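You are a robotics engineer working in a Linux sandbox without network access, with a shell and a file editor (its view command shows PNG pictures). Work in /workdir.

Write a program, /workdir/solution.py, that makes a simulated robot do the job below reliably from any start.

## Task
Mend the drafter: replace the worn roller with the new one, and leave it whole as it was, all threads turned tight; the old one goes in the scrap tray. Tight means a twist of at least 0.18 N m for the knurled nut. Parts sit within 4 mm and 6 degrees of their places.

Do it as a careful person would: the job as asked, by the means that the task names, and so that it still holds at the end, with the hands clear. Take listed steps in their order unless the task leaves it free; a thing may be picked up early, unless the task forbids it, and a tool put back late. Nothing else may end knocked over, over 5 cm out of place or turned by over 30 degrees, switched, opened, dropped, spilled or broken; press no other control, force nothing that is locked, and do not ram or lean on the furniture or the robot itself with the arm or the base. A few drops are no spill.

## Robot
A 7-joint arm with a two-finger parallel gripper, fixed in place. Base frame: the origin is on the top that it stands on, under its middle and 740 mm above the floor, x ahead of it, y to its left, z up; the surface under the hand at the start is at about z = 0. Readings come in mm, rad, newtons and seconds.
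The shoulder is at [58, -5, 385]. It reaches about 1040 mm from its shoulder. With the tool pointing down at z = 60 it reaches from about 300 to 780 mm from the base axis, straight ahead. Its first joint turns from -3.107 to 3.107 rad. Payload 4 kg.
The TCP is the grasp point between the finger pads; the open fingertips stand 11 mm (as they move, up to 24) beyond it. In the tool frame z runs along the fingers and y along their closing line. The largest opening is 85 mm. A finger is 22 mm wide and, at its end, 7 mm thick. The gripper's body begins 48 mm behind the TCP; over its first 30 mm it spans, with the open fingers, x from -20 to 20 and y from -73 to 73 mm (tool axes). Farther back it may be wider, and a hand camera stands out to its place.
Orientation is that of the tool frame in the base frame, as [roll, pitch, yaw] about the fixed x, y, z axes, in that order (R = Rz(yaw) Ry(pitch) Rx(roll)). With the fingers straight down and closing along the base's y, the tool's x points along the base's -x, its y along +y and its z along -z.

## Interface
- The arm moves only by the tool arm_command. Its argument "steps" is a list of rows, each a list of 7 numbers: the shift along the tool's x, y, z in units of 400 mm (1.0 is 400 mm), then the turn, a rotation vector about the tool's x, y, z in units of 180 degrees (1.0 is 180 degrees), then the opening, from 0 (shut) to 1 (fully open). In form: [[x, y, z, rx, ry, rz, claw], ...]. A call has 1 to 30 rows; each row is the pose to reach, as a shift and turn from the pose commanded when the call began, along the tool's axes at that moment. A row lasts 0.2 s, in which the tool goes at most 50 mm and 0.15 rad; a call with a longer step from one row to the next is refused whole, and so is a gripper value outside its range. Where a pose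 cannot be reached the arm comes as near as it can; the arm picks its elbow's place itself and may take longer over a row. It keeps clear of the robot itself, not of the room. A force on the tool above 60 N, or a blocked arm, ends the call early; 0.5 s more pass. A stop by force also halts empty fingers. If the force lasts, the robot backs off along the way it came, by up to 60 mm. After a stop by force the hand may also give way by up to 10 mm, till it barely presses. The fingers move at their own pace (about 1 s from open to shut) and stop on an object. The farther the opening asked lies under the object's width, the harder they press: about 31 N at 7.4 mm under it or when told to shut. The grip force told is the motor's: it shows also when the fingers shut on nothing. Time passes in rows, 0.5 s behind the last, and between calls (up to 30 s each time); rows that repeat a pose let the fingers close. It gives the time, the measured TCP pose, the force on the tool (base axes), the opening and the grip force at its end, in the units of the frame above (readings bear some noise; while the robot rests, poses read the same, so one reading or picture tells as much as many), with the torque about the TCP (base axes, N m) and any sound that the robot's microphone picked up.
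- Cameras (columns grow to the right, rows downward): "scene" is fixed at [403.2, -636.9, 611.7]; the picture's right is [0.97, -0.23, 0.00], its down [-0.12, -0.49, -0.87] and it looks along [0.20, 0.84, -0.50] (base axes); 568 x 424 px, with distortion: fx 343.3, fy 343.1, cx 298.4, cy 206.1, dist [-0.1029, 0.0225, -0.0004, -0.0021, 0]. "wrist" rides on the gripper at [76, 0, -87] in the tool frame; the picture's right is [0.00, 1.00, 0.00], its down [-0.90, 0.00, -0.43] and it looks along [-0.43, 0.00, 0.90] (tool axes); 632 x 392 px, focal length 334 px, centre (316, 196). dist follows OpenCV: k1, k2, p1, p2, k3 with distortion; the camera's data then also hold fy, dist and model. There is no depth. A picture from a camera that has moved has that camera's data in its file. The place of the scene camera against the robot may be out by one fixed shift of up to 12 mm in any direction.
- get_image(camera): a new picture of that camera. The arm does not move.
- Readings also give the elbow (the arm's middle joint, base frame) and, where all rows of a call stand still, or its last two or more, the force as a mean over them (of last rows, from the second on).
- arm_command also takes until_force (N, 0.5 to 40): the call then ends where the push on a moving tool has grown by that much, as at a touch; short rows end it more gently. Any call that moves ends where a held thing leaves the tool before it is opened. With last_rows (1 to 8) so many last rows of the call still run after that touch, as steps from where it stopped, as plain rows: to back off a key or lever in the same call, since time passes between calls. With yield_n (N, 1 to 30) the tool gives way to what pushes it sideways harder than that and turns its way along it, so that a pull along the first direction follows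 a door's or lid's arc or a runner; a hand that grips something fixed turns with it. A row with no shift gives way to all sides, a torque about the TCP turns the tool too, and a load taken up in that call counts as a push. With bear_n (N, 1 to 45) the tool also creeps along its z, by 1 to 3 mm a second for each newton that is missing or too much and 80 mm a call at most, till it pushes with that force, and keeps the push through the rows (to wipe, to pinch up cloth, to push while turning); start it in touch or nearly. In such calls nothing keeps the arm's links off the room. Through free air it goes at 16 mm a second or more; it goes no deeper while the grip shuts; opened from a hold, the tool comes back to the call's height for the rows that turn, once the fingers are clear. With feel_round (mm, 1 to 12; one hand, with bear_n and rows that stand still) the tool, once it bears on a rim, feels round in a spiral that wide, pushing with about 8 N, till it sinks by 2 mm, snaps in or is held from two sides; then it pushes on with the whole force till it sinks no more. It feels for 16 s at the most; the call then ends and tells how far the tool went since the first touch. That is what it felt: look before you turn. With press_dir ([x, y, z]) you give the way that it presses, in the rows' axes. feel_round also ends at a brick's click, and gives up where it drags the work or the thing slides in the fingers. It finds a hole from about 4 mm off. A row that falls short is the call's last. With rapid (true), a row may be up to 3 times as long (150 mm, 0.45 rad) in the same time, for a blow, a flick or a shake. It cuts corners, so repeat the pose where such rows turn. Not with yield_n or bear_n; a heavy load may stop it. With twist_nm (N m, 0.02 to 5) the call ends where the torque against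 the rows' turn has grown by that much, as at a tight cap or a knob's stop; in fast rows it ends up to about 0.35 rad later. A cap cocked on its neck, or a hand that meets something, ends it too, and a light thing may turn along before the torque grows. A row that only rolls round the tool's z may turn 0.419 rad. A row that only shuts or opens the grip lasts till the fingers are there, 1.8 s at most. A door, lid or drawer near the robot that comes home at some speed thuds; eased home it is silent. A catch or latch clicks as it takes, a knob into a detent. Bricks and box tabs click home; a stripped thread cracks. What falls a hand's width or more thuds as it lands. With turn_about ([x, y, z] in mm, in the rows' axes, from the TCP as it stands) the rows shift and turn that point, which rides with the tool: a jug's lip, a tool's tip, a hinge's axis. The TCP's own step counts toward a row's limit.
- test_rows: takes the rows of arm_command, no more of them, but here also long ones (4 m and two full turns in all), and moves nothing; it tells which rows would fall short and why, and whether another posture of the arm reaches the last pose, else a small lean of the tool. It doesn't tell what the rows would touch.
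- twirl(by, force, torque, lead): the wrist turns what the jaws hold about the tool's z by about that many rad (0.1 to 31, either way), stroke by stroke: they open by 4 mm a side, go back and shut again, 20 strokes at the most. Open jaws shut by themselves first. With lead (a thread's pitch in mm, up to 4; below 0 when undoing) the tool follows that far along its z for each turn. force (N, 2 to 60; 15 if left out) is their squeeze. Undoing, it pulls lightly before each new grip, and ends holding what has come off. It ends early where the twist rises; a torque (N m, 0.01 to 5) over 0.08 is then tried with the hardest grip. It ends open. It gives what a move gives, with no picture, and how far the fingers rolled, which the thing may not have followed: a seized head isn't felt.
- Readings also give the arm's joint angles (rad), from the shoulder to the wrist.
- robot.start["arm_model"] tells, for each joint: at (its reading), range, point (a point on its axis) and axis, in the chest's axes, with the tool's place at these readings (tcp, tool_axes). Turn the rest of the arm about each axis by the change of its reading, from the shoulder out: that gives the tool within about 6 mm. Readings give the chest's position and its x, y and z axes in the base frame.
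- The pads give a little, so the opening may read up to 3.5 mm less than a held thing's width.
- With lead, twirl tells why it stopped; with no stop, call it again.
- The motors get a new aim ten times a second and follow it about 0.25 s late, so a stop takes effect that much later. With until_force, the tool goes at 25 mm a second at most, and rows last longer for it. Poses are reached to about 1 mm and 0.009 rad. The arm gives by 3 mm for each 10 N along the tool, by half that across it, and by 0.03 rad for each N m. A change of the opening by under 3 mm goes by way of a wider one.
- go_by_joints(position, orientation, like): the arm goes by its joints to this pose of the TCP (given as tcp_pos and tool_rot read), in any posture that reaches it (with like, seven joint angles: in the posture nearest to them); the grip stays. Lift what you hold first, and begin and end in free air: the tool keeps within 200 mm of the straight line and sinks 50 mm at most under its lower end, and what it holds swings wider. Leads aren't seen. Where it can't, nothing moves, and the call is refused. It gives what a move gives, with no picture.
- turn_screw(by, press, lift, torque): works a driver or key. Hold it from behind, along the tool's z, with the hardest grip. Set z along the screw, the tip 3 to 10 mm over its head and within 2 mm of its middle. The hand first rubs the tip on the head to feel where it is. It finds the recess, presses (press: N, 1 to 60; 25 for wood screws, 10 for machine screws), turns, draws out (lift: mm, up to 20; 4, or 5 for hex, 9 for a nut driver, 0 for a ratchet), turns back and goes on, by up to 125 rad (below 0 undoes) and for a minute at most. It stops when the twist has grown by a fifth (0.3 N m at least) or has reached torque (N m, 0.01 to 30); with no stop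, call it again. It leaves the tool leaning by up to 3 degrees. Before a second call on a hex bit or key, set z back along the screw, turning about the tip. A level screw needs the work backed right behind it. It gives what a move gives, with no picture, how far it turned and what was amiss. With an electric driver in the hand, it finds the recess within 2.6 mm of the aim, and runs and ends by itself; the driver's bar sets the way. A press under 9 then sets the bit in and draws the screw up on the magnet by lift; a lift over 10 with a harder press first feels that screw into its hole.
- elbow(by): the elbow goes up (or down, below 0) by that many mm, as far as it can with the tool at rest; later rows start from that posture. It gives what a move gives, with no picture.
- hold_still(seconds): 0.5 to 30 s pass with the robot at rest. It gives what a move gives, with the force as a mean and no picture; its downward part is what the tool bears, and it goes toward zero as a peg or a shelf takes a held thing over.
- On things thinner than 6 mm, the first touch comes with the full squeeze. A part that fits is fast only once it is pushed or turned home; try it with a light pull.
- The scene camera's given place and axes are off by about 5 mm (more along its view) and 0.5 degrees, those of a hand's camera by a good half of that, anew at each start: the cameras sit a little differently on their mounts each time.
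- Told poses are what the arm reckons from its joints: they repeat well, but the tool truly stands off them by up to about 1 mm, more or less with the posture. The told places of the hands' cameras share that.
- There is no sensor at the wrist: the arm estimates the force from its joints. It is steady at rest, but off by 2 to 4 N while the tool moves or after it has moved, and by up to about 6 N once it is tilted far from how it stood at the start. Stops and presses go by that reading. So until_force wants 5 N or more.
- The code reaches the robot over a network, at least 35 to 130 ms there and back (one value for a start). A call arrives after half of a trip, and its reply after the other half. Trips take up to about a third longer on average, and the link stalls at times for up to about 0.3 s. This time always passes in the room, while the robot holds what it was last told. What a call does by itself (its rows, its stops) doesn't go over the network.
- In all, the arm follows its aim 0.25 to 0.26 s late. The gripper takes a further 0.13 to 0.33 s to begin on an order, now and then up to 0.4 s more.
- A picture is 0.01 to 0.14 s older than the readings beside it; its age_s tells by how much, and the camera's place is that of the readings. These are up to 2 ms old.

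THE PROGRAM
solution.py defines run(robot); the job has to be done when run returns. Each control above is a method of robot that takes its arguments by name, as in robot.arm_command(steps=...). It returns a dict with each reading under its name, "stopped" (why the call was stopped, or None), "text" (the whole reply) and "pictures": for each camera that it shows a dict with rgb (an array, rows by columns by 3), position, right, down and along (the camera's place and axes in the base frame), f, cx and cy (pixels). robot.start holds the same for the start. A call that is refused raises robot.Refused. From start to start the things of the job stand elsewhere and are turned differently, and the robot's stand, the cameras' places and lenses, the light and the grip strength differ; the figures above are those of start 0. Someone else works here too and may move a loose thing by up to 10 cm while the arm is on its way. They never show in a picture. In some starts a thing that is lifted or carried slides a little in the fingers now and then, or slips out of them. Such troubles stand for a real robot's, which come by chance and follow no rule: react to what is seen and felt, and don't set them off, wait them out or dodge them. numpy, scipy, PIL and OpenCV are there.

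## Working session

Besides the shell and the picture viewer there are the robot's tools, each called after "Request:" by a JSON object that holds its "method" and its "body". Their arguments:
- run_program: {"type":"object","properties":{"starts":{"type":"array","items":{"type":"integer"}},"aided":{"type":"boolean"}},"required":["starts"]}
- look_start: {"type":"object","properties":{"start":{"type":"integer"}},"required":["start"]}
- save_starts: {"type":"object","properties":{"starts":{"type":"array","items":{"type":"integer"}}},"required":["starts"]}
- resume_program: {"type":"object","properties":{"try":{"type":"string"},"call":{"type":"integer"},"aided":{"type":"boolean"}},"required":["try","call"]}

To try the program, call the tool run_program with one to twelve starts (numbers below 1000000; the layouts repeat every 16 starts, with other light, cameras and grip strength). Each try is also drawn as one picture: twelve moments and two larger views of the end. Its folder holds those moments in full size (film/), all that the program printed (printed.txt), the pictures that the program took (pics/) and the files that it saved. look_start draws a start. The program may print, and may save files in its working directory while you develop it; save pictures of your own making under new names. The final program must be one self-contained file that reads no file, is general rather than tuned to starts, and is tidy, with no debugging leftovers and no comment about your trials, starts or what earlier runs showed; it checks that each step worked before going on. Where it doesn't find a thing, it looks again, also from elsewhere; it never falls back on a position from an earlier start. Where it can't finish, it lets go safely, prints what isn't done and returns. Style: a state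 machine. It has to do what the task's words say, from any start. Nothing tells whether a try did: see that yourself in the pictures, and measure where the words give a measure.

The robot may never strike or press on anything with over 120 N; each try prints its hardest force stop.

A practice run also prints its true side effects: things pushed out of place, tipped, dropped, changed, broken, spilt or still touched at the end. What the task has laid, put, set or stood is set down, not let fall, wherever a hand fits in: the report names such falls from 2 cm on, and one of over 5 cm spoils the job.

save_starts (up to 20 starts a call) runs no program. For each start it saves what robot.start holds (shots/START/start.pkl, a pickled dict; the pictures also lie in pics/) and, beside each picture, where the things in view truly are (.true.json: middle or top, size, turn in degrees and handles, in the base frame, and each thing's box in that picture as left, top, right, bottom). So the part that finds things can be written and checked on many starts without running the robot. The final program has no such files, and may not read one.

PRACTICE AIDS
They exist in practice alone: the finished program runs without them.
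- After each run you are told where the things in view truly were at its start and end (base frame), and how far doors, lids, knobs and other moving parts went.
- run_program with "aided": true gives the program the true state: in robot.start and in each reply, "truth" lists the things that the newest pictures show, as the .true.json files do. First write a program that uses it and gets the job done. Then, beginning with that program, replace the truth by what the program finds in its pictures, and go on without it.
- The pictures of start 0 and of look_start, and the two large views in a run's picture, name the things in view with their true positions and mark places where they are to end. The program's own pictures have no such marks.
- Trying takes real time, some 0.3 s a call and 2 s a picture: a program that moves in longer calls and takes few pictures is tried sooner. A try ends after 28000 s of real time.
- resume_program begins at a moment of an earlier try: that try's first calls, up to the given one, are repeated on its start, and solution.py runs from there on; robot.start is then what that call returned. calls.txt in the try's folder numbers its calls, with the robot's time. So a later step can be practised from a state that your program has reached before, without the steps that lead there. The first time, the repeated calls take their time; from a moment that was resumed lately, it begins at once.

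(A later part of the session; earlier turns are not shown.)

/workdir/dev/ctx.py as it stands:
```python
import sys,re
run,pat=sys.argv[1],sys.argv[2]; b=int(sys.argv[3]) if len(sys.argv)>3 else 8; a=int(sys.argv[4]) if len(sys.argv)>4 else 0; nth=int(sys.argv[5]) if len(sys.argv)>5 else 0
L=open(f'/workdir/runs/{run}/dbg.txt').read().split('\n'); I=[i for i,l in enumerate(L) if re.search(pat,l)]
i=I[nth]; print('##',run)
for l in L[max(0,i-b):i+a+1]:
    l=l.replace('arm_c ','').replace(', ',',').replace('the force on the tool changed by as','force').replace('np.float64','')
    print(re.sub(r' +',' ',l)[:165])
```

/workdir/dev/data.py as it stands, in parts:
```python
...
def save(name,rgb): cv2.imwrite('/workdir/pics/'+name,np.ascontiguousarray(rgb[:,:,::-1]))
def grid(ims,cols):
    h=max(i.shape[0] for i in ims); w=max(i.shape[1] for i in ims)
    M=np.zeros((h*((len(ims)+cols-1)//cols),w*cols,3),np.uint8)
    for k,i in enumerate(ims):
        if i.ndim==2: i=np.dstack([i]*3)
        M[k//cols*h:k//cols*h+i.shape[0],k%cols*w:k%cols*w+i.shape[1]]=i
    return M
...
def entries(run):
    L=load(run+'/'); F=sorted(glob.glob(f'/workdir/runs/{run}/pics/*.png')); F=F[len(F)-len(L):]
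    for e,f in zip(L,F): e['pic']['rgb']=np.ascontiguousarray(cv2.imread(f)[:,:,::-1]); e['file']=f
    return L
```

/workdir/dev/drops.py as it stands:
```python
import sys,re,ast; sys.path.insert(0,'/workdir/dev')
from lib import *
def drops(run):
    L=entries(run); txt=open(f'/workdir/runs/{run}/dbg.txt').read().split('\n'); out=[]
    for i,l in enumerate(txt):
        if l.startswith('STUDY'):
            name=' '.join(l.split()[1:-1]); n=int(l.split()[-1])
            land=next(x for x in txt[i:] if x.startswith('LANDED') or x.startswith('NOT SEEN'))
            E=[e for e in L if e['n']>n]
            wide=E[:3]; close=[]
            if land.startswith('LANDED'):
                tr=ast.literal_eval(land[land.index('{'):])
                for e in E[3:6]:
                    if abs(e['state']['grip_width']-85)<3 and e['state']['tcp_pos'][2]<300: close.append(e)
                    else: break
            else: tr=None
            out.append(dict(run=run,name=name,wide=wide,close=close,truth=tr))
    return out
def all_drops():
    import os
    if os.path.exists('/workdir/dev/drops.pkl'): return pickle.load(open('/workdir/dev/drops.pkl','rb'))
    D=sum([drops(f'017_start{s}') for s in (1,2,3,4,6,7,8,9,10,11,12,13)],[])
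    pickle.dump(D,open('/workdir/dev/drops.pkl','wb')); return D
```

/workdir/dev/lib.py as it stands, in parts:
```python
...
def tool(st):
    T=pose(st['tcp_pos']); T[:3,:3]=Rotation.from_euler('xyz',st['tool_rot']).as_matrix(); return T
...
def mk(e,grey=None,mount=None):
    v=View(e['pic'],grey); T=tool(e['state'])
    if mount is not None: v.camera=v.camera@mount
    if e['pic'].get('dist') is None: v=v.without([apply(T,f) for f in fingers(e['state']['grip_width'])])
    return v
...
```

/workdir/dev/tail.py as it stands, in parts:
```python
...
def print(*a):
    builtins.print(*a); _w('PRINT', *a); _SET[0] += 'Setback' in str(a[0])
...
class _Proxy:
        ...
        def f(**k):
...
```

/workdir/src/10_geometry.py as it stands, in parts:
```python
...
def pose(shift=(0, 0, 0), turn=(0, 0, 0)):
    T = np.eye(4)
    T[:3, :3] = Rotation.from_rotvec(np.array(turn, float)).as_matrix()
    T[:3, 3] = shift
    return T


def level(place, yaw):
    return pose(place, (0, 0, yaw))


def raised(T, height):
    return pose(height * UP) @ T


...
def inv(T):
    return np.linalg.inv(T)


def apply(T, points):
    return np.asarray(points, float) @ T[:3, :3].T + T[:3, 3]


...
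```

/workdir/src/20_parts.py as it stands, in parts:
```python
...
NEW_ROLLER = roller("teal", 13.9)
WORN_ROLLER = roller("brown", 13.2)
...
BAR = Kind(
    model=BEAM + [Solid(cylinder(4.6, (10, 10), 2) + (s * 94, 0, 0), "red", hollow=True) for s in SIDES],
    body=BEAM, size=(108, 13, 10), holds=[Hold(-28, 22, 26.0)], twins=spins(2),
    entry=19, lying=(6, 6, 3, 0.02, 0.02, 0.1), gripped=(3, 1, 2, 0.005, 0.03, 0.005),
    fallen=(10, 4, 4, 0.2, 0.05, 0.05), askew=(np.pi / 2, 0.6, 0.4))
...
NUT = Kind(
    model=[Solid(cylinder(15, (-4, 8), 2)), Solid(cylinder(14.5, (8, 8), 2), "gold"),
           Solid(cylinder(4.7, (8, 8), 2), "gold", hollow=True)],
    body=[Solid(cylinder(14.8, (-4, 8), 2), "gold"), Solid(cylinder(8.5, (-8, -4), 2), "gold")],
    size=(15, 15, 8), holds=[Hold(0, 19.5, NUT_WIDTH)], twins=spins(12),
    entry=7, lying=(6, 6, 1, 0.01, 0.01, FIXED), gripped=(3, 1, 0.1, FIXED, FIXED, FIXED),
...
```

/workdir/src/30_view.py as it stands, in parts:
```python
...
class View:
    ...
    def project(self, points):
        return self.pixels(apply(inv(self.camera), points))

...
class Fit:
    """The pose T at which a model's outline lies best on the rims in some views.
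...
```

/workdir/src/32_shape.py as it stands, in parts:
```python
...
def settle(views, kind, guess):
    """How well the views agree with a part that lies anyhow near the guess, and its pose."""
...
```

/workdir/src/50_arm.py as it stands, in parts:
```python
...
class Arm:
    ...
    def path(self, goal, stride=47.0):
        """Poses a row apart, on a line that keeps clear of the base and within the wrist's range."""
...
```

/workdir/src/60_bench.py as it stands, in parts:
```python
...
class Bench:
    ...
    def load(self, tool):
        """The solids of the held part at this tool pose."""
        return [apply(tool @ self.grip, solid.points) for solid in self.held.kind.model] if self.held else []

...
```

```bash
cd /workdir && grep -E '^ *(48[5-9]|49[0-4])\b' runs/018_start58/calls.txt | cut -c1-300; python3 dev/ctx.py 018_start58 '===== INSPECT' 0 8 0 | cut -c1-140;  python3 dev/ctx.py 018_start58 '===== INSPECT' 0 22 1 | grep -v fit| cut -c1-140; python3 - <<'E'
import sys; sys.path.insert(0,'/workdir/dev')
from lib import *
L=load('018_start58/')
for e in L:
    if e['n']>485 and e['n']<500: print(e['n'],e['state']['tcp_pos'],e['state']['joint angles'],e['state']['elbow'])
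E
```

```text
485 910.3 s get_image
486 912.2 s arm_command
487 913.8 s arm_command
488 914.0 s get_image
489 917.1 s arm_command
490 917.9 s arm_command
491 919.1 s arm_command
492 920.6 s arm_command
493 923.2 s arm_command
494 923.4 s get_image
## 018_start58
===== INSPECT None call 485
486 t912 n5 [104.0,-658.2,330.6] roll 1.13 tilt 0.003 F [-1.1,1.1,0.1] M -0.14 w 85.2 0.0 
487 t914 n5 [142.3,-595.0,389.3] roll 1.57 tilt 0.002 F [2.0,1.4,0.4] M -0.15 w 85.2 0.2 
488 pic wrist 
 matches ['0.89@171,-826','0.57@198,-811','0.56@144,-841','0.47@198,-871','0.47@117,-856']
 fit 1 v ['red'] q0.66 (173.7 -818.8 0.5 | 0.0 -0.0 -151.2) d (-6.2 -4.7 0.5 | 0.0 -0.0 0.0) 
 fit 1 v ['red'] q0.32 (191.6 -809.3 0.0 | 0.0 -0.0 -151.1) d (4.4 -4.3 0.0 | 0.0 -0.0 0.1) 
 fit 1 v ['red'] q0.25 (141.4 -837.0 -0.0 | 0.0 -0.0 -151.1) d (-0.0 -4.5 -0.0 | 0.0 -0.0 0.1) 
 fit 1 v ['red'] q0.34 (198.4 -866.1 0.1 | -0.0 -0.0 -152.6) d (-3.1 -3.9 0.1 | -0.0 -0.0 -1.4) 
## 018_start58
===== INSPECT None call 491
492 t921 n3 [146.8,-644.7,330.5] roll 0.39 tilt 0.152 F [1.7,0.4,0.7] M -0.11 w 85.2 0.0 
493 t923 n10 [143.1,-594.4,389.2] roll 1.57 tilt 0.003 F [1.7,0.1,-0.5] M -0.25 w 85.2 0.2 
494 pic wrist 
 matches ['0.88@171,-825','0.56@198,-810','0.56@144,-840','0.49@195,-873','0.47@171,-855']
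 grasp (163.7 -801.4 31.7 | -20.6 -0.0 28.9) rel (-0.0 0.0 15.0 | 0.0 -0.0 0.0) hits 0
495 t926 n20 [152.0,-675.3,297.2] roll 0.46 tilt 0.147 F [-0.2,1.8,1.8] M -0.09 w 85.2 0.0 
496 t927 n1 [152.0,-675.3,297.4] roll 0.46 tilt 0.145 F [-0.3,1.8,1.7] M -0.06 w 85.2 0.0 
PRINT Setback (inspect the work): a move ended early: out of reach
497 t928 n3 [151.9,-675.3,297.4] roll 0.46 tilt 0.145 F [-0.3,1.8,1.7] M -0.07 w 85.2 0.0 
===== INSPECT None call 497
498 t930 n3 [147.3,-640.5,329.7] roll 0.46 tilt 0.145 F [-0.5,0.1,-1.0] M -0.03 w 85.2 0.0 
499 t932 n9 [142.5,-594.8,389.8] roll 1.57 tilt 0.003 F [0.5,1.0,-0.9] M -0.1 w 85.2 0.0 
500 pic wrist 
 matches ['0.88@174,-825','0.57@147,-840','0.56@201,-810','0.48@198,-873','0.47@120,-855']
488 [142.3, -595.0, 389.3] [-1.772, 0.967, -1.216, 0.775, 0.908, 1.78, 1.173] [-18.1, -333.9, 629.1]
494 [143.1, -594.4, 389.2] [-1.772, 0.967, -1.225, 0.782, 0.916, 1.78, 1.164] [-18.0, -333.9, 628.9]
```

```bash
cd /workdir && cp -r src src_v3 && python3 - <<'E'
import sys; sys.path.insert(0,'/workdir/dev')
from drops import *
for d in all_drops():
    t=d['truth']; print(d['run'][4:],d['name'],len(d['close']),t and (t['centre'],t['tilt'],t['foot_top_z']))
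E
cat dev/x_drop.py | head -60; cat dev/build.py
```

```text
start1 near nut 3 ([381.0, -4.0, 104.0], 0, [96.0, 112.0])
start1 far nut 3 ([548.0, -91.0, 104.0], 0, [96.0, 112.0])
start1 weighting arm 3 ([433.0, -146.0, 10.0], 0, [0.0, 20.0])
start1 new roller 0 ([339.0, -630.0, -726.0], 127, [-745.0, -707.0])
start2 near nut 3 ([123.0, 475.0, 17.0], 124, [-3.0, 36.0])
start2 far nut 3 ([437.0, 437.0, 104.0], 0, [96.0, 112.0])
start2 weighting arm 3 ([308.0, 340.0, 48.0], 25, [-7.0, 103.0])
start2 worn roller 3 ([370.0, 491.0, 69.0], 61, [3.0, 134.0])
start2 new roller 3 ([272.0, 458.0, 73.0], 76, [14.0, 132.0])
start3 near nut 3 ([474.0, 327.0, 15.0], 142, [-4.0, 35.0])
start3 far nut 3 ([598.0, 240.0, 29.0], 90, [8.0, 50.0])
start3 weighting arm 3 ([470.0, 225.0, 78.0], 27, [59.0, 97.0])
start3 new roller 3 ([411.0, 378.0, 14.0], 91, [0.0, 28.0])
start4 near nut 3 ([466.0, 148.0, 104.0], 0, [96.0, 112.0])
start4 far nut 0 ([667.0, -263.0, -732.0], 0, [-740.0, -724.0])
start4 weighting arm 3 ([569.0, 62.0, 13.0], 90, [0.0, 26.0])
start4 new roller 3 ([574.0, 179.0, 86.0], 54, [61.0, 111.0])
start6 near nut 3 ([258.0, -69.0, 8.0], 0, [0.0, 16.0])
start6 far nut 3 ([679.0, 179.0, 22.0], 180, [14.0, 30.0])
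start6 weighting arm 3 ([569.0, 122.0, 86.0], 22, [72.0, 100.0])
start6 new roller 3 ([606.0, 150.0, 102.0], 38, [67.0, 137.0])
start7 near nut 3 ([436.0, -3.0, 8.0], 0, [0.0, 16.0])
start7 far nut 3 ([710.0, 41.0, 8.0], 180, [0.0, 16.0])
start7 weighting arm 3 ([492.0, 120.0, 89.0], 90, [76.0, 102.0])
start7 new roller 3 ([512.0, 155.0, 107.0], 28, [64.0, 150.0])
start8 near nut 3 ([253.0, 257.0, 8.0], 0, [0.0, 16.0])
start8 far nut 3 ([428.0, 486.0, 8.0], 180, [0.0, 16.0])
start8 weighting arm 3 ([271.0, 512.0, 13.0], 90, [0.0, 26.0])
start8 worn roller 3 ([331.0, 423.0, 72.0], 23, [31.0, 113.0])
start9 near nut 2 ([385.0, 219.0, 8.0], 0, [0.0, 16.0])
start9 far nut 3 ([688.0, 70.0, 11.0], 28, [-6.0, 28.0])
start9 weighting arm 3 ([521.0, 70.0, 86.0], 0, [76.0, 96.0])
start9 new roller 3 ([501.0, 148.0, 65.0], 138, [6.0, 123.0])
start10 near nut 3 ([45.0, -479.0, 104.0], 0, [96.0, 112.0])
start10 far nut 3 ([48.0, -686.0, 22.0], 180, [14.0, 30.0])
start10 weighting arm 3 ([96.0, -564.0, 89.0], 90, [76.0, 102.0])
start11 near nut 2 ([515.0, 201.0, 22.0], 0, [14.0, 30.0])
start11 far nut 3 ([599.0, 32.0, 104.0], 0, [96.0, 112.0])
start11 weighting arm 3 ([545.0, 109.0, 80.0], 0, [70.0, 90.0])
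start11 worn roller 3 ([544.0, 109.0, 62.0], 4, [47.0, 77.0])
start11 new roller 3 ([532.0, 133.0, 86.0], 55, [61.0, 111.0])
start12 near nut 3 ([454.0, 67.0, 22.0], 0, [14.0, 30.0])
start12 far nut 3 ([638.0, 109.0, 101.0], 32, [85.0, 118.0])
start12 weighting arm 3 ([550.0, 110.0, 80.0], 0, [70.0, 90.0])
start12 worn roller 3 ([859.0, 112.0, 18.0], 177, [4.0, 33.0])
start13 near nut 3 ([516.0, 14.0, 99.0], 6, [89.0, 109.0])
start13 far nut 0 ([115.0, -2156.0, -725.0], 87, [-746.0, -703.0])
start13 weighting arm 3 ([626.0, 85.0, 13.0], 3, [-2.0, 27.0])
start13 new roller 3 ([428.0, -17.0, 14.0], 90, [0.0, 28.0])

def run(robot):
    p=_Proxy(robot); job=p.job=Job(p); arm,bench,hand=job.arm,job.bench,job.hand
    global _SMAX; _SMAX=99
    rng=np.random.default_rng(int(abs(sum(robot.start['tcp_pos']))*10)+int(robot.start['pictures']['wrist']['rgb'].sum()%1000))
    def nutyaw(nut):
        o=robot.get_image(camera='wrist'); L=[x for x in o['truth'] if 'nut' in x['name']]
        return min(L,key=lambda x:np.linalg.norm(np.array(x['centre'])-arm.tool[:3,3]))['yaw']
    def steps(nut,n,tag):
        for k in range(n):
            arm.spin(-0.045)
            _w('  CURVE',tag,'%.3f'%arm.roll,arm.reading['moment'][2],arm.width)
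    def curve(nut):
        hand.reach_for(nut); first=hand.stroke_middle(nut)+STROKE/2
        hand.regrip(nut,first-1.0); arm.spin(1.0); hand.regrip(nut,first); steps(nut,50,'on')
        arm.spin(-0.5); _w('TEXT',repr(arm.reading['text']),list(arm.reading))
        hand.regrip(nut,first-STROKE)
        for k in range(14):
            arm.spin(0.045); _w('  CURVE off','%.3f'%arm.roll,arm.reading['moment'][2],arm.width)
        arm.set_jaws(44); arm.rise_to(160)
    def study(part):
        arm.opening=FULL_OPENING
        _w('STUDY',part.name,p.n)
        near=arm.tool[:3,3]
        for v in bench.look_around(near): pass
        tr=[x for e in _LOG[-3:] for x in e['truth'] if 'centre' in x]
        key={'nut':'knurled nut','arm':'weighting arm','worn':'worn roller','new':'roller'}
        name=[v for k,v in key.items() if k in part.name][0]
        known=[q.T[:3,3] for q in bench.parts if q is not part and q.kind is part.kind]
        L=[x for x in tr if x['name']==name and all(np.linalg.norm(np.array(x['centre'])-k)>9 for k in known)]
        if not L: _w('NOT SEEN'); return
        x=L[0]; c=np.array(x['centre']); builtins.print(part.name,apply(inv(bench.stand),c).round(),x['tilt']); _w('LANDED',part.name,apply(inv(bench.stand),c).round(),x)
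        part.T=level(c,np.radians(x['yaw']+(90 if 'roller' in name else 0)))
        for roll in sorted((1.57,0,-1.57),reverse=bool(arm.roll>0)):
            g=brought_in(tool_pose(np.r_[c[:2],max(150,c[2]+90)],roll))
            if bench.hits(g)==0 and c[2]>-20: bench.travel(g,g[2,3]); bench.look()
    def drop(part,goal):
        goal=brought_in(raised(goal,160-goal[2,3]))
        poses=arm.path(goal); k=int(rng.integers(0,max(1,len(poses))))
        if len(poses)>28: poses=poses[:28]
        if rng.random()<0.3: poses=[raised(arm.tool,-rng.uniform(0,15))]*3; k=1
        o=inv(arm.tool); w=(part.kind.width+20)/85
        rows=[np.r_[(o@T)[:3,3]/400,turn_of(o@T)/np.pi,w*(j>=k-2)].tolist() for j,T in enumerate(poses+poses[-1:])]
        arm.opening=w*85; arm.call('arm_command',steps=rows); _w('DROP',part.name,k,len(poses),repr(arm.reading['text'][-400:]),list(arm.reading))
        arm.set_jaws(arm.opening); _w('AFTER',repr(arm.reading['text'][-300:]))
        bench.held=None; part.place=Place.LOOSE
        study(part)
    def go(f,*a):
        try: f(*a); return True
        except Setback as e: print('Setback',e); job.attempt(hand.recover)
    try:
        job.survey(None)
        go(curve,job.nuts[0])
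        for nut in job.nuts:
            if go(job.unscrew,nut): go(drop,nut,hand.tool_for(hand.easiest_target([nut.spot@t for t in NUT.twins])))
        if go(hand.take,job.bar): go(drop,job.bar,hand.tool_for(hand.easiest_target([job.bar.spot@t for t in BAR.twins])))
        clear=np.linalg.norm(job.bar.T[:2,3]-bench.stand[:2,3])>110
        if not clear and np.linalg.norm(job.bar.T[:3,3]-(bench.stand@BAR_SEAT)[:3,3])<3:
            job.bar.place=Place.SEATED; bench.set_stand(bench.stand); clear=go(job.park,job.bar)
        if clear and go(hand.take,job.worn):
import sys,glob,base64,zlib
s=''.join(open(f).read() for f in sorted(glob.glob('/workdir/src/*.py')))
if 'clean' not in sys.argv:
    s+=open('/workdir/dev/tail.py').read()
    st=[a for a in sys.argv if a.endswith('.pkl')]
    s+='_RESUME = %r\n_N0 = %d\n'%((base64.b64encode(zlib.compress(open(st[0],'rb').read())).decode(),int(st[0][-7:-4])) if st else (None,0))
    for a in sys.argv[1:]:
        if a.endswith('.py'): s+=open(a).read()
open('/workdir/solution.py','w').write(s); compile(s,'solution.py','exec'); print(len(s.split('\n')),'lines')
```

```bash
cd /workdir && python3 - <<'E'
import sys; sys.path.insert(0,'/workdir/dev')
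from drops import *
ims=[]
for d in all_drops():
    t=d['truth']
    if d['name']=='weighting arm' and t and t['tilt']==90:
        for e in d['close']: ims.append(cv2.resize(e['pic']['rgb'],None,fx=.75,fy=.75,interpolation=cv2.INTER_AREA))
save('barside.png',grid(ims,3))
E
```

```text
(no output)
```

View /workdir/pics/barside.png

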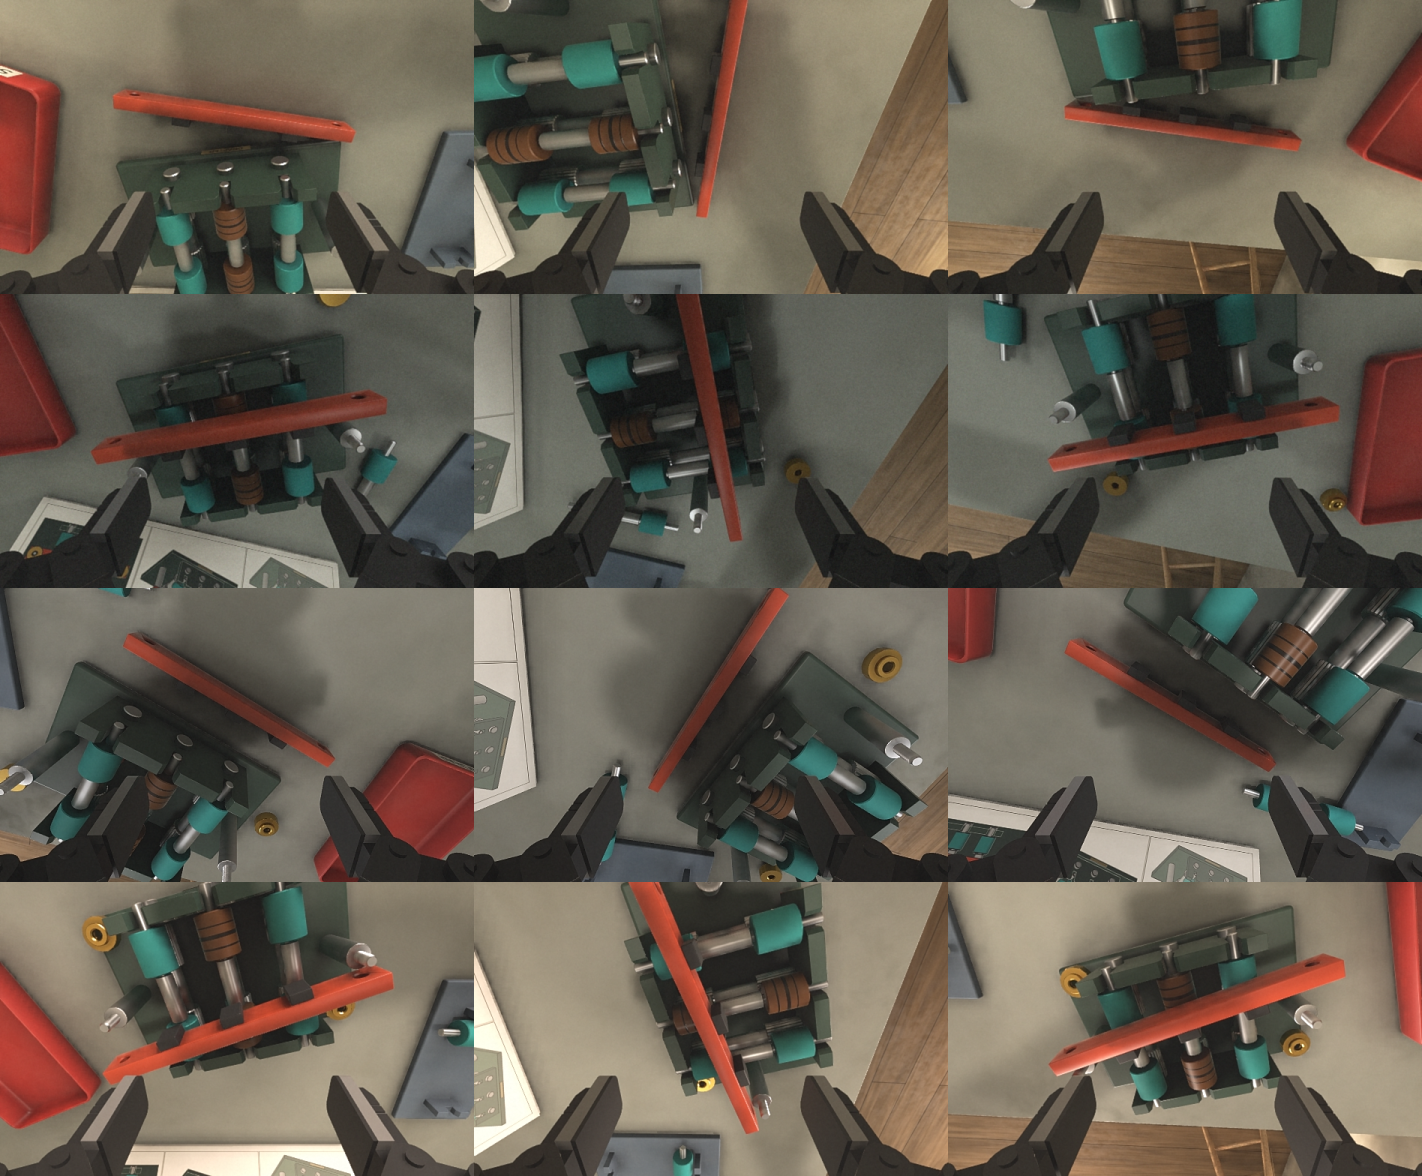

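```bash
cd /workdir && python3 - <<'E'
import sys; sys.path.insert(0,'/workdir/dev')
from drops import *
ims=[]
for d in all_drops():
    t=d['truth']
    if d['name']=='weighting arm' and t and t['tilt']==90 and d['run'][-2:] in('10','t7'):
        V=[mk(e) for e in d['close']]
        s,T=settle(V,BAR,level(t['centre'],np.radians(t['yaw'])))
        print(d['run'],s,T[:3,3],Rotation.from_matrix(T[:3,:3]).as_euler('xyz',degrees=True),t)
        for F in (T,T@pose((0,0,8.5),(np.pi,0,0))):
          for v in V:
            c=inv(F)@v.camera
            if c[2,3]<-30:
                for z in (-1.5,-10):
                    xs,ys=np.meshgrid(np.arange(-75,75,.125),np.arange(-20,20,.125))
                    uv=v.project(apply(F,np.c_[xs.ravel(),ys.ravel(),np.full(xs.size,z)])).reshape(*xs.shape,2).astype(np.float32)
                    im=cv2.remap(v.rgb,uv[...,0],uv[...,1],cv2.INTER_CUBIC); im=(255*np.clip(im/200,0,1)**.55).astype(np.uint8)
                    for y in (-13,0,13): cv2.line(im,(0,int((y+20)*8)),(1200,int((y+20)*8)),(255,255,0),1)
                    for x in range(-70,71,10): cv2.line(im,(int((x+75)*8),0),(int((x+75)*8),15),(255,255,0),1)
                    ims.append(im)
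                print(c[:3,3])
save('saddle.png',grid(ims[:4],1))
E
```

```text
017_start7 0.8637294442043926 [491.53 120.06  83.66] [89.88 -0.09 26.54] {'name': 'weighting arm', 'centre': [492.0, 120.0, 89.0], 'size': [216.0, 26.0, 20.0], 'yaw': 26.0, 'tilt': 90, 'foot_top_z': [76.0, 102.0]}
[ 15.14 181.37 -73.06]
[ -15.15 -180.91  -67.28]
017_start10 0.867477305025902 [ 104.61 -562.21   92.74] [ 89.85  -0.19 -65.11] {'name': 'weighting arm', 'centre': [96.0, -564.0, 89.0], 'size': [216.0, 26.0, 20.0], 'yaw': -65.0, 'tilt': 90, 'foot_top_z': [76.0, 102.0]}
[ 26.8  171.64 -62.55]
[ -27.35 -171.74  -70.84]
```

View /workdir/pics/saddle.png

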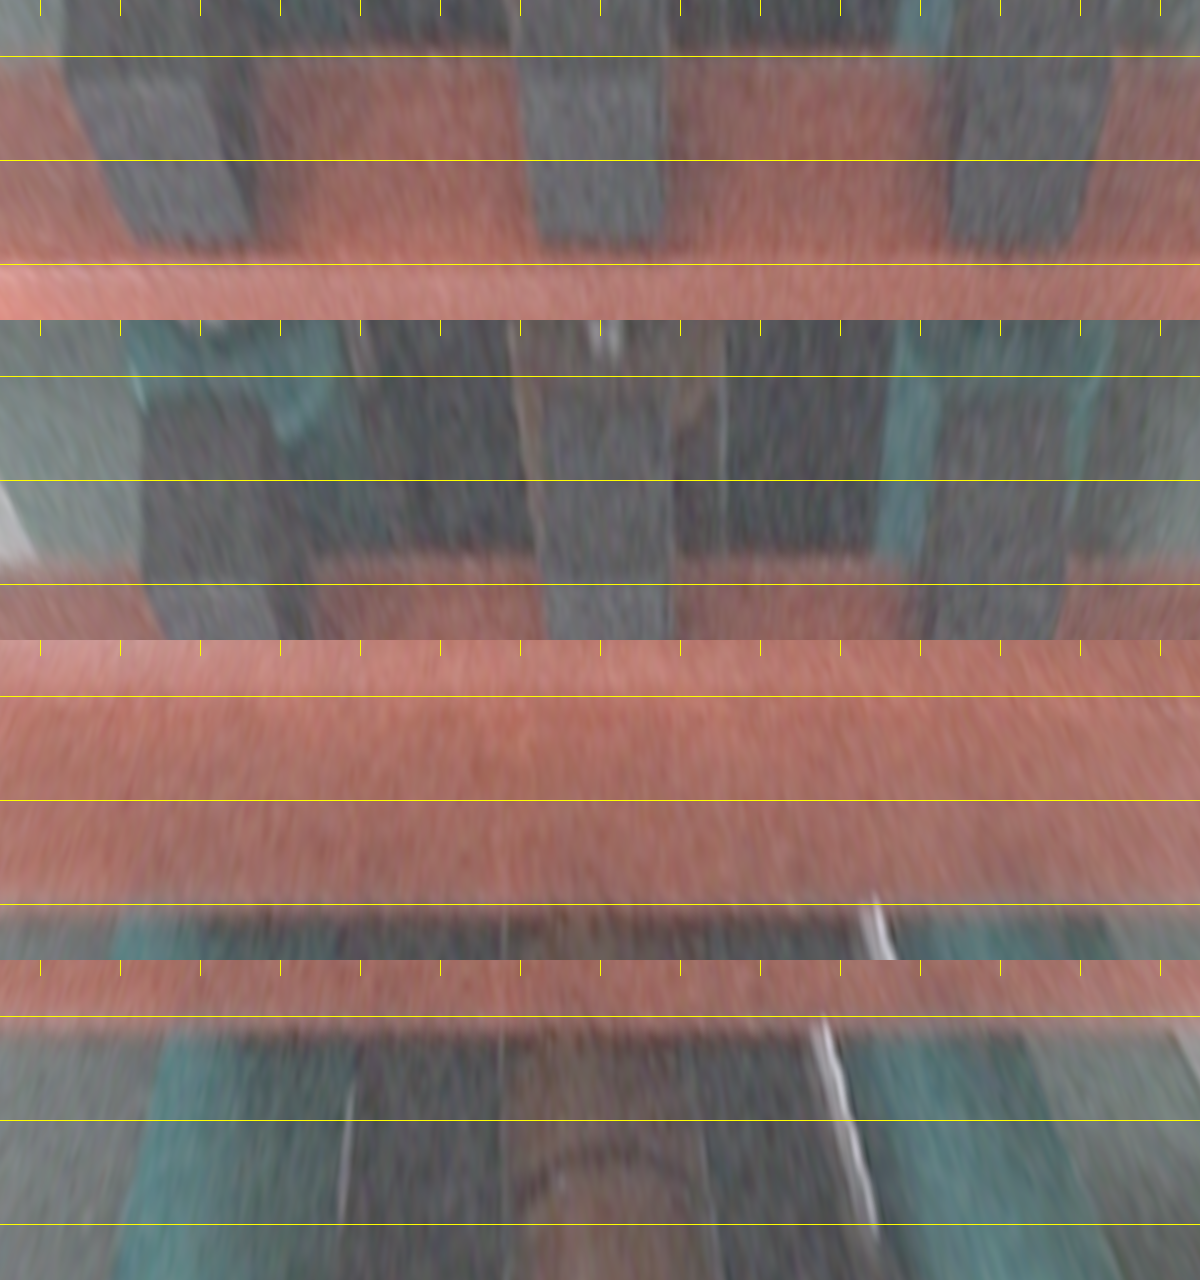

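```bash
cd /workdir && for r in runs/018_*; do awk -v r=$r '/=====/{s=$2" "$3" "$4} /arm_c/{ if (match($0,/\[[^]]*\]/)) {split(substr($0,RSTART+1,RLENGTH-2),a,", "); if (a[3]>300 && a[3]<340 && $0 ~ / w (13|25|26|28|29)\.[0-9] [234][0-9]\./) print r,s}}' $r/dbg.txt | uniq; done
cat > /tmp/g.py <<'E'
import sys; sys.path.insert(0,'/workdir/dev')
from lib import *
import os
K={'new roller':NEW_ROLLER,'worn roller':WORN_ROLLER,'weighting arm':BAR,'near nut':NUT,'far nut':NUT}
out={}
for r in sorted(glob.glob('runs/018_*')):
    for e in entries(os.path.basename(r)):
        if not e['held'] or e['cam']!='wrist': continue
        kind=K[e['held']]; T=tool(e['state']); v=mk(e,e['grey'],e['mount']); G=T@e['grip']
        L=[x for x in e['truth'] if 'centre' in x]; x=min(L,key=lambda x:np.linalg.norm(np.array(x['centre'])-G[:3,3]))
        tr=apply(inv(T),x['centre'])
        fits=[Fit([v],kind.model,raised(G,-d),kind.gripped,24) for d in (0,3,6,9)]
        q=np.array([f.quality for f in fits]); k=np.argmax(q-0.012*np.array([0,3,6,9]))
        err=(inv(T)@fits[k].T)[:3,3]-tr
        out.setdefault(e['held'].split()[-1] if kind is NUT else e['held'],[]).append((k,q,err))
        if k or abs(err[2])>2.5 or q[k]<.4: print(r[5:],e['n'],e['held'],k,q,'err',err,'true',tr)
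for n,L in out.items():
    print(n,len(L),'q',np.mean([l[1] for l in L],0),'err',np.mean([l[2] for l in L],0),np.std([l[2] for l in L],0))
E
python3 /tmp/g.py
```

```text
runs/018_start57 SEAT new roller
018_start13 201 worn roller 0 [0. 0. 0. 0.] err [-1.1  -1.13 -1.84] true [ 1.15  0.4  14.72]
018_start28 201 worn roller 0 [0. 0. 0. 0.] err [ 1.9   0.33 -6.63] true [ 0.12  0.89 21.78]
018_start56 87 near nut 0 [0. 0. 0. 0.] err [ -28.41   10.7  -126.86] true [ 28.41 -10.7  146.46]
018_start57 200 worn roller 0 [0. 0. 0. 0.] err [ 0.78 -0.76 -0.75] true [-0.75  0.08 13.82]
018_start57 236 new roller 2 [0.39 0.66 0.82 0.85] err [ 0.51 -0.9  -0.95] true [-0.77  0.32 24.5 ]
018_start57 238 new roller 2 [0.27 0.61 0.84 0.85] err [ 0.34 -0.51 -0.26] true [-0.49 -0.25 24.  ]
018_start57 249 new roller 3 [0.63 0.79 0.8  0.89] err [-0.09 -0.71 -0.2 ] true [ 0.07 -0.14 24.5 ]
018_start57 251 new roller 0 [0.88 0.89 0.92 0.97] err [ 1.23 -0.18 -3.54] true [-0.24 -0.49 23.93]
018_start57 260 new roller 1 [0.86 0.91 0.94 0.95] err [-0.51  0.45 -0.52] true [-0.15 -0.14 24.86]
018_start57 278 new roller 1 [0.94 1.   0.7  0.42] err [ 0.36 -0.48  0.27] true [ 0.75 -0.19 14.2 ]
018_start57 280 new roller 1 [0.95 1.   0.85 0.44] err [-0.11 -0.94  1.01] true [ 0.96  0.28 13.29]
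018_start58 200 worn roller 0 [0.35 0.38 0.   0.  ] err [-0.28 -0.91  0.09] true [ 0.49 -0.72 14.7 ]
018_start59 164 far nut 0 [0.36 0.2  0.25 0.18] err [0.06 0.55 0.3 ] true [-0.92  0.24 19.4 ]
018_start60 200 worn roller 0 [0. 0. 0. 0.] err [-0.99 -0.28 -2.65] true [-0.02 -0.22 15.6 ]
018_start61 201 worn roller 0 [0. 0. 0. 0.] err [ 1.13  2.21 -4.58] true [-0.19 -1.05 18.39]
018_start62 199 worn roller 0 [0.26 0.24 0.23 0.  ] err [0.73 0.16 0.27] true [-0.21 -0.09 14.6 ]
018_start63 200 worn roller 0 [0. 0. 0. 0.] err [-1.31  0.12 -3.16] true [ 0.76  0.45 16.19]
018_start68 201 worn roller 0 [0.33 0.34 0.   0.  ] err [ 0.71  0.68 -1.46] true [-0.51  0.51 16.51]
018_start8 164 far nut 0 [0. 0. 0. 0.] err [-57.76 150.12 -77.32] true [  57.76 -150.12   97.54]
nut 56 q [0.61 0.45 0.38 0.3 ] err [-1.08  2.99 -3.79] [ 8.58 19.9  19.5 ]
weighting arm 27 q [0.99 0.99 0.99 0.98] err [ 0.25 -0.    1.  ] [0.91 0.67 0.64]
worn roller 9 q [0.11 0.11 0.03 0.  ] err [ 0.18  0.05 -2.3 ] [1.07 0.96 2.12]
new roller 21 q [0.86 0.91 0.85 0.49] err [ 0.04 -0.09 -0.4 ] [0.73 0.7  0.88]
```

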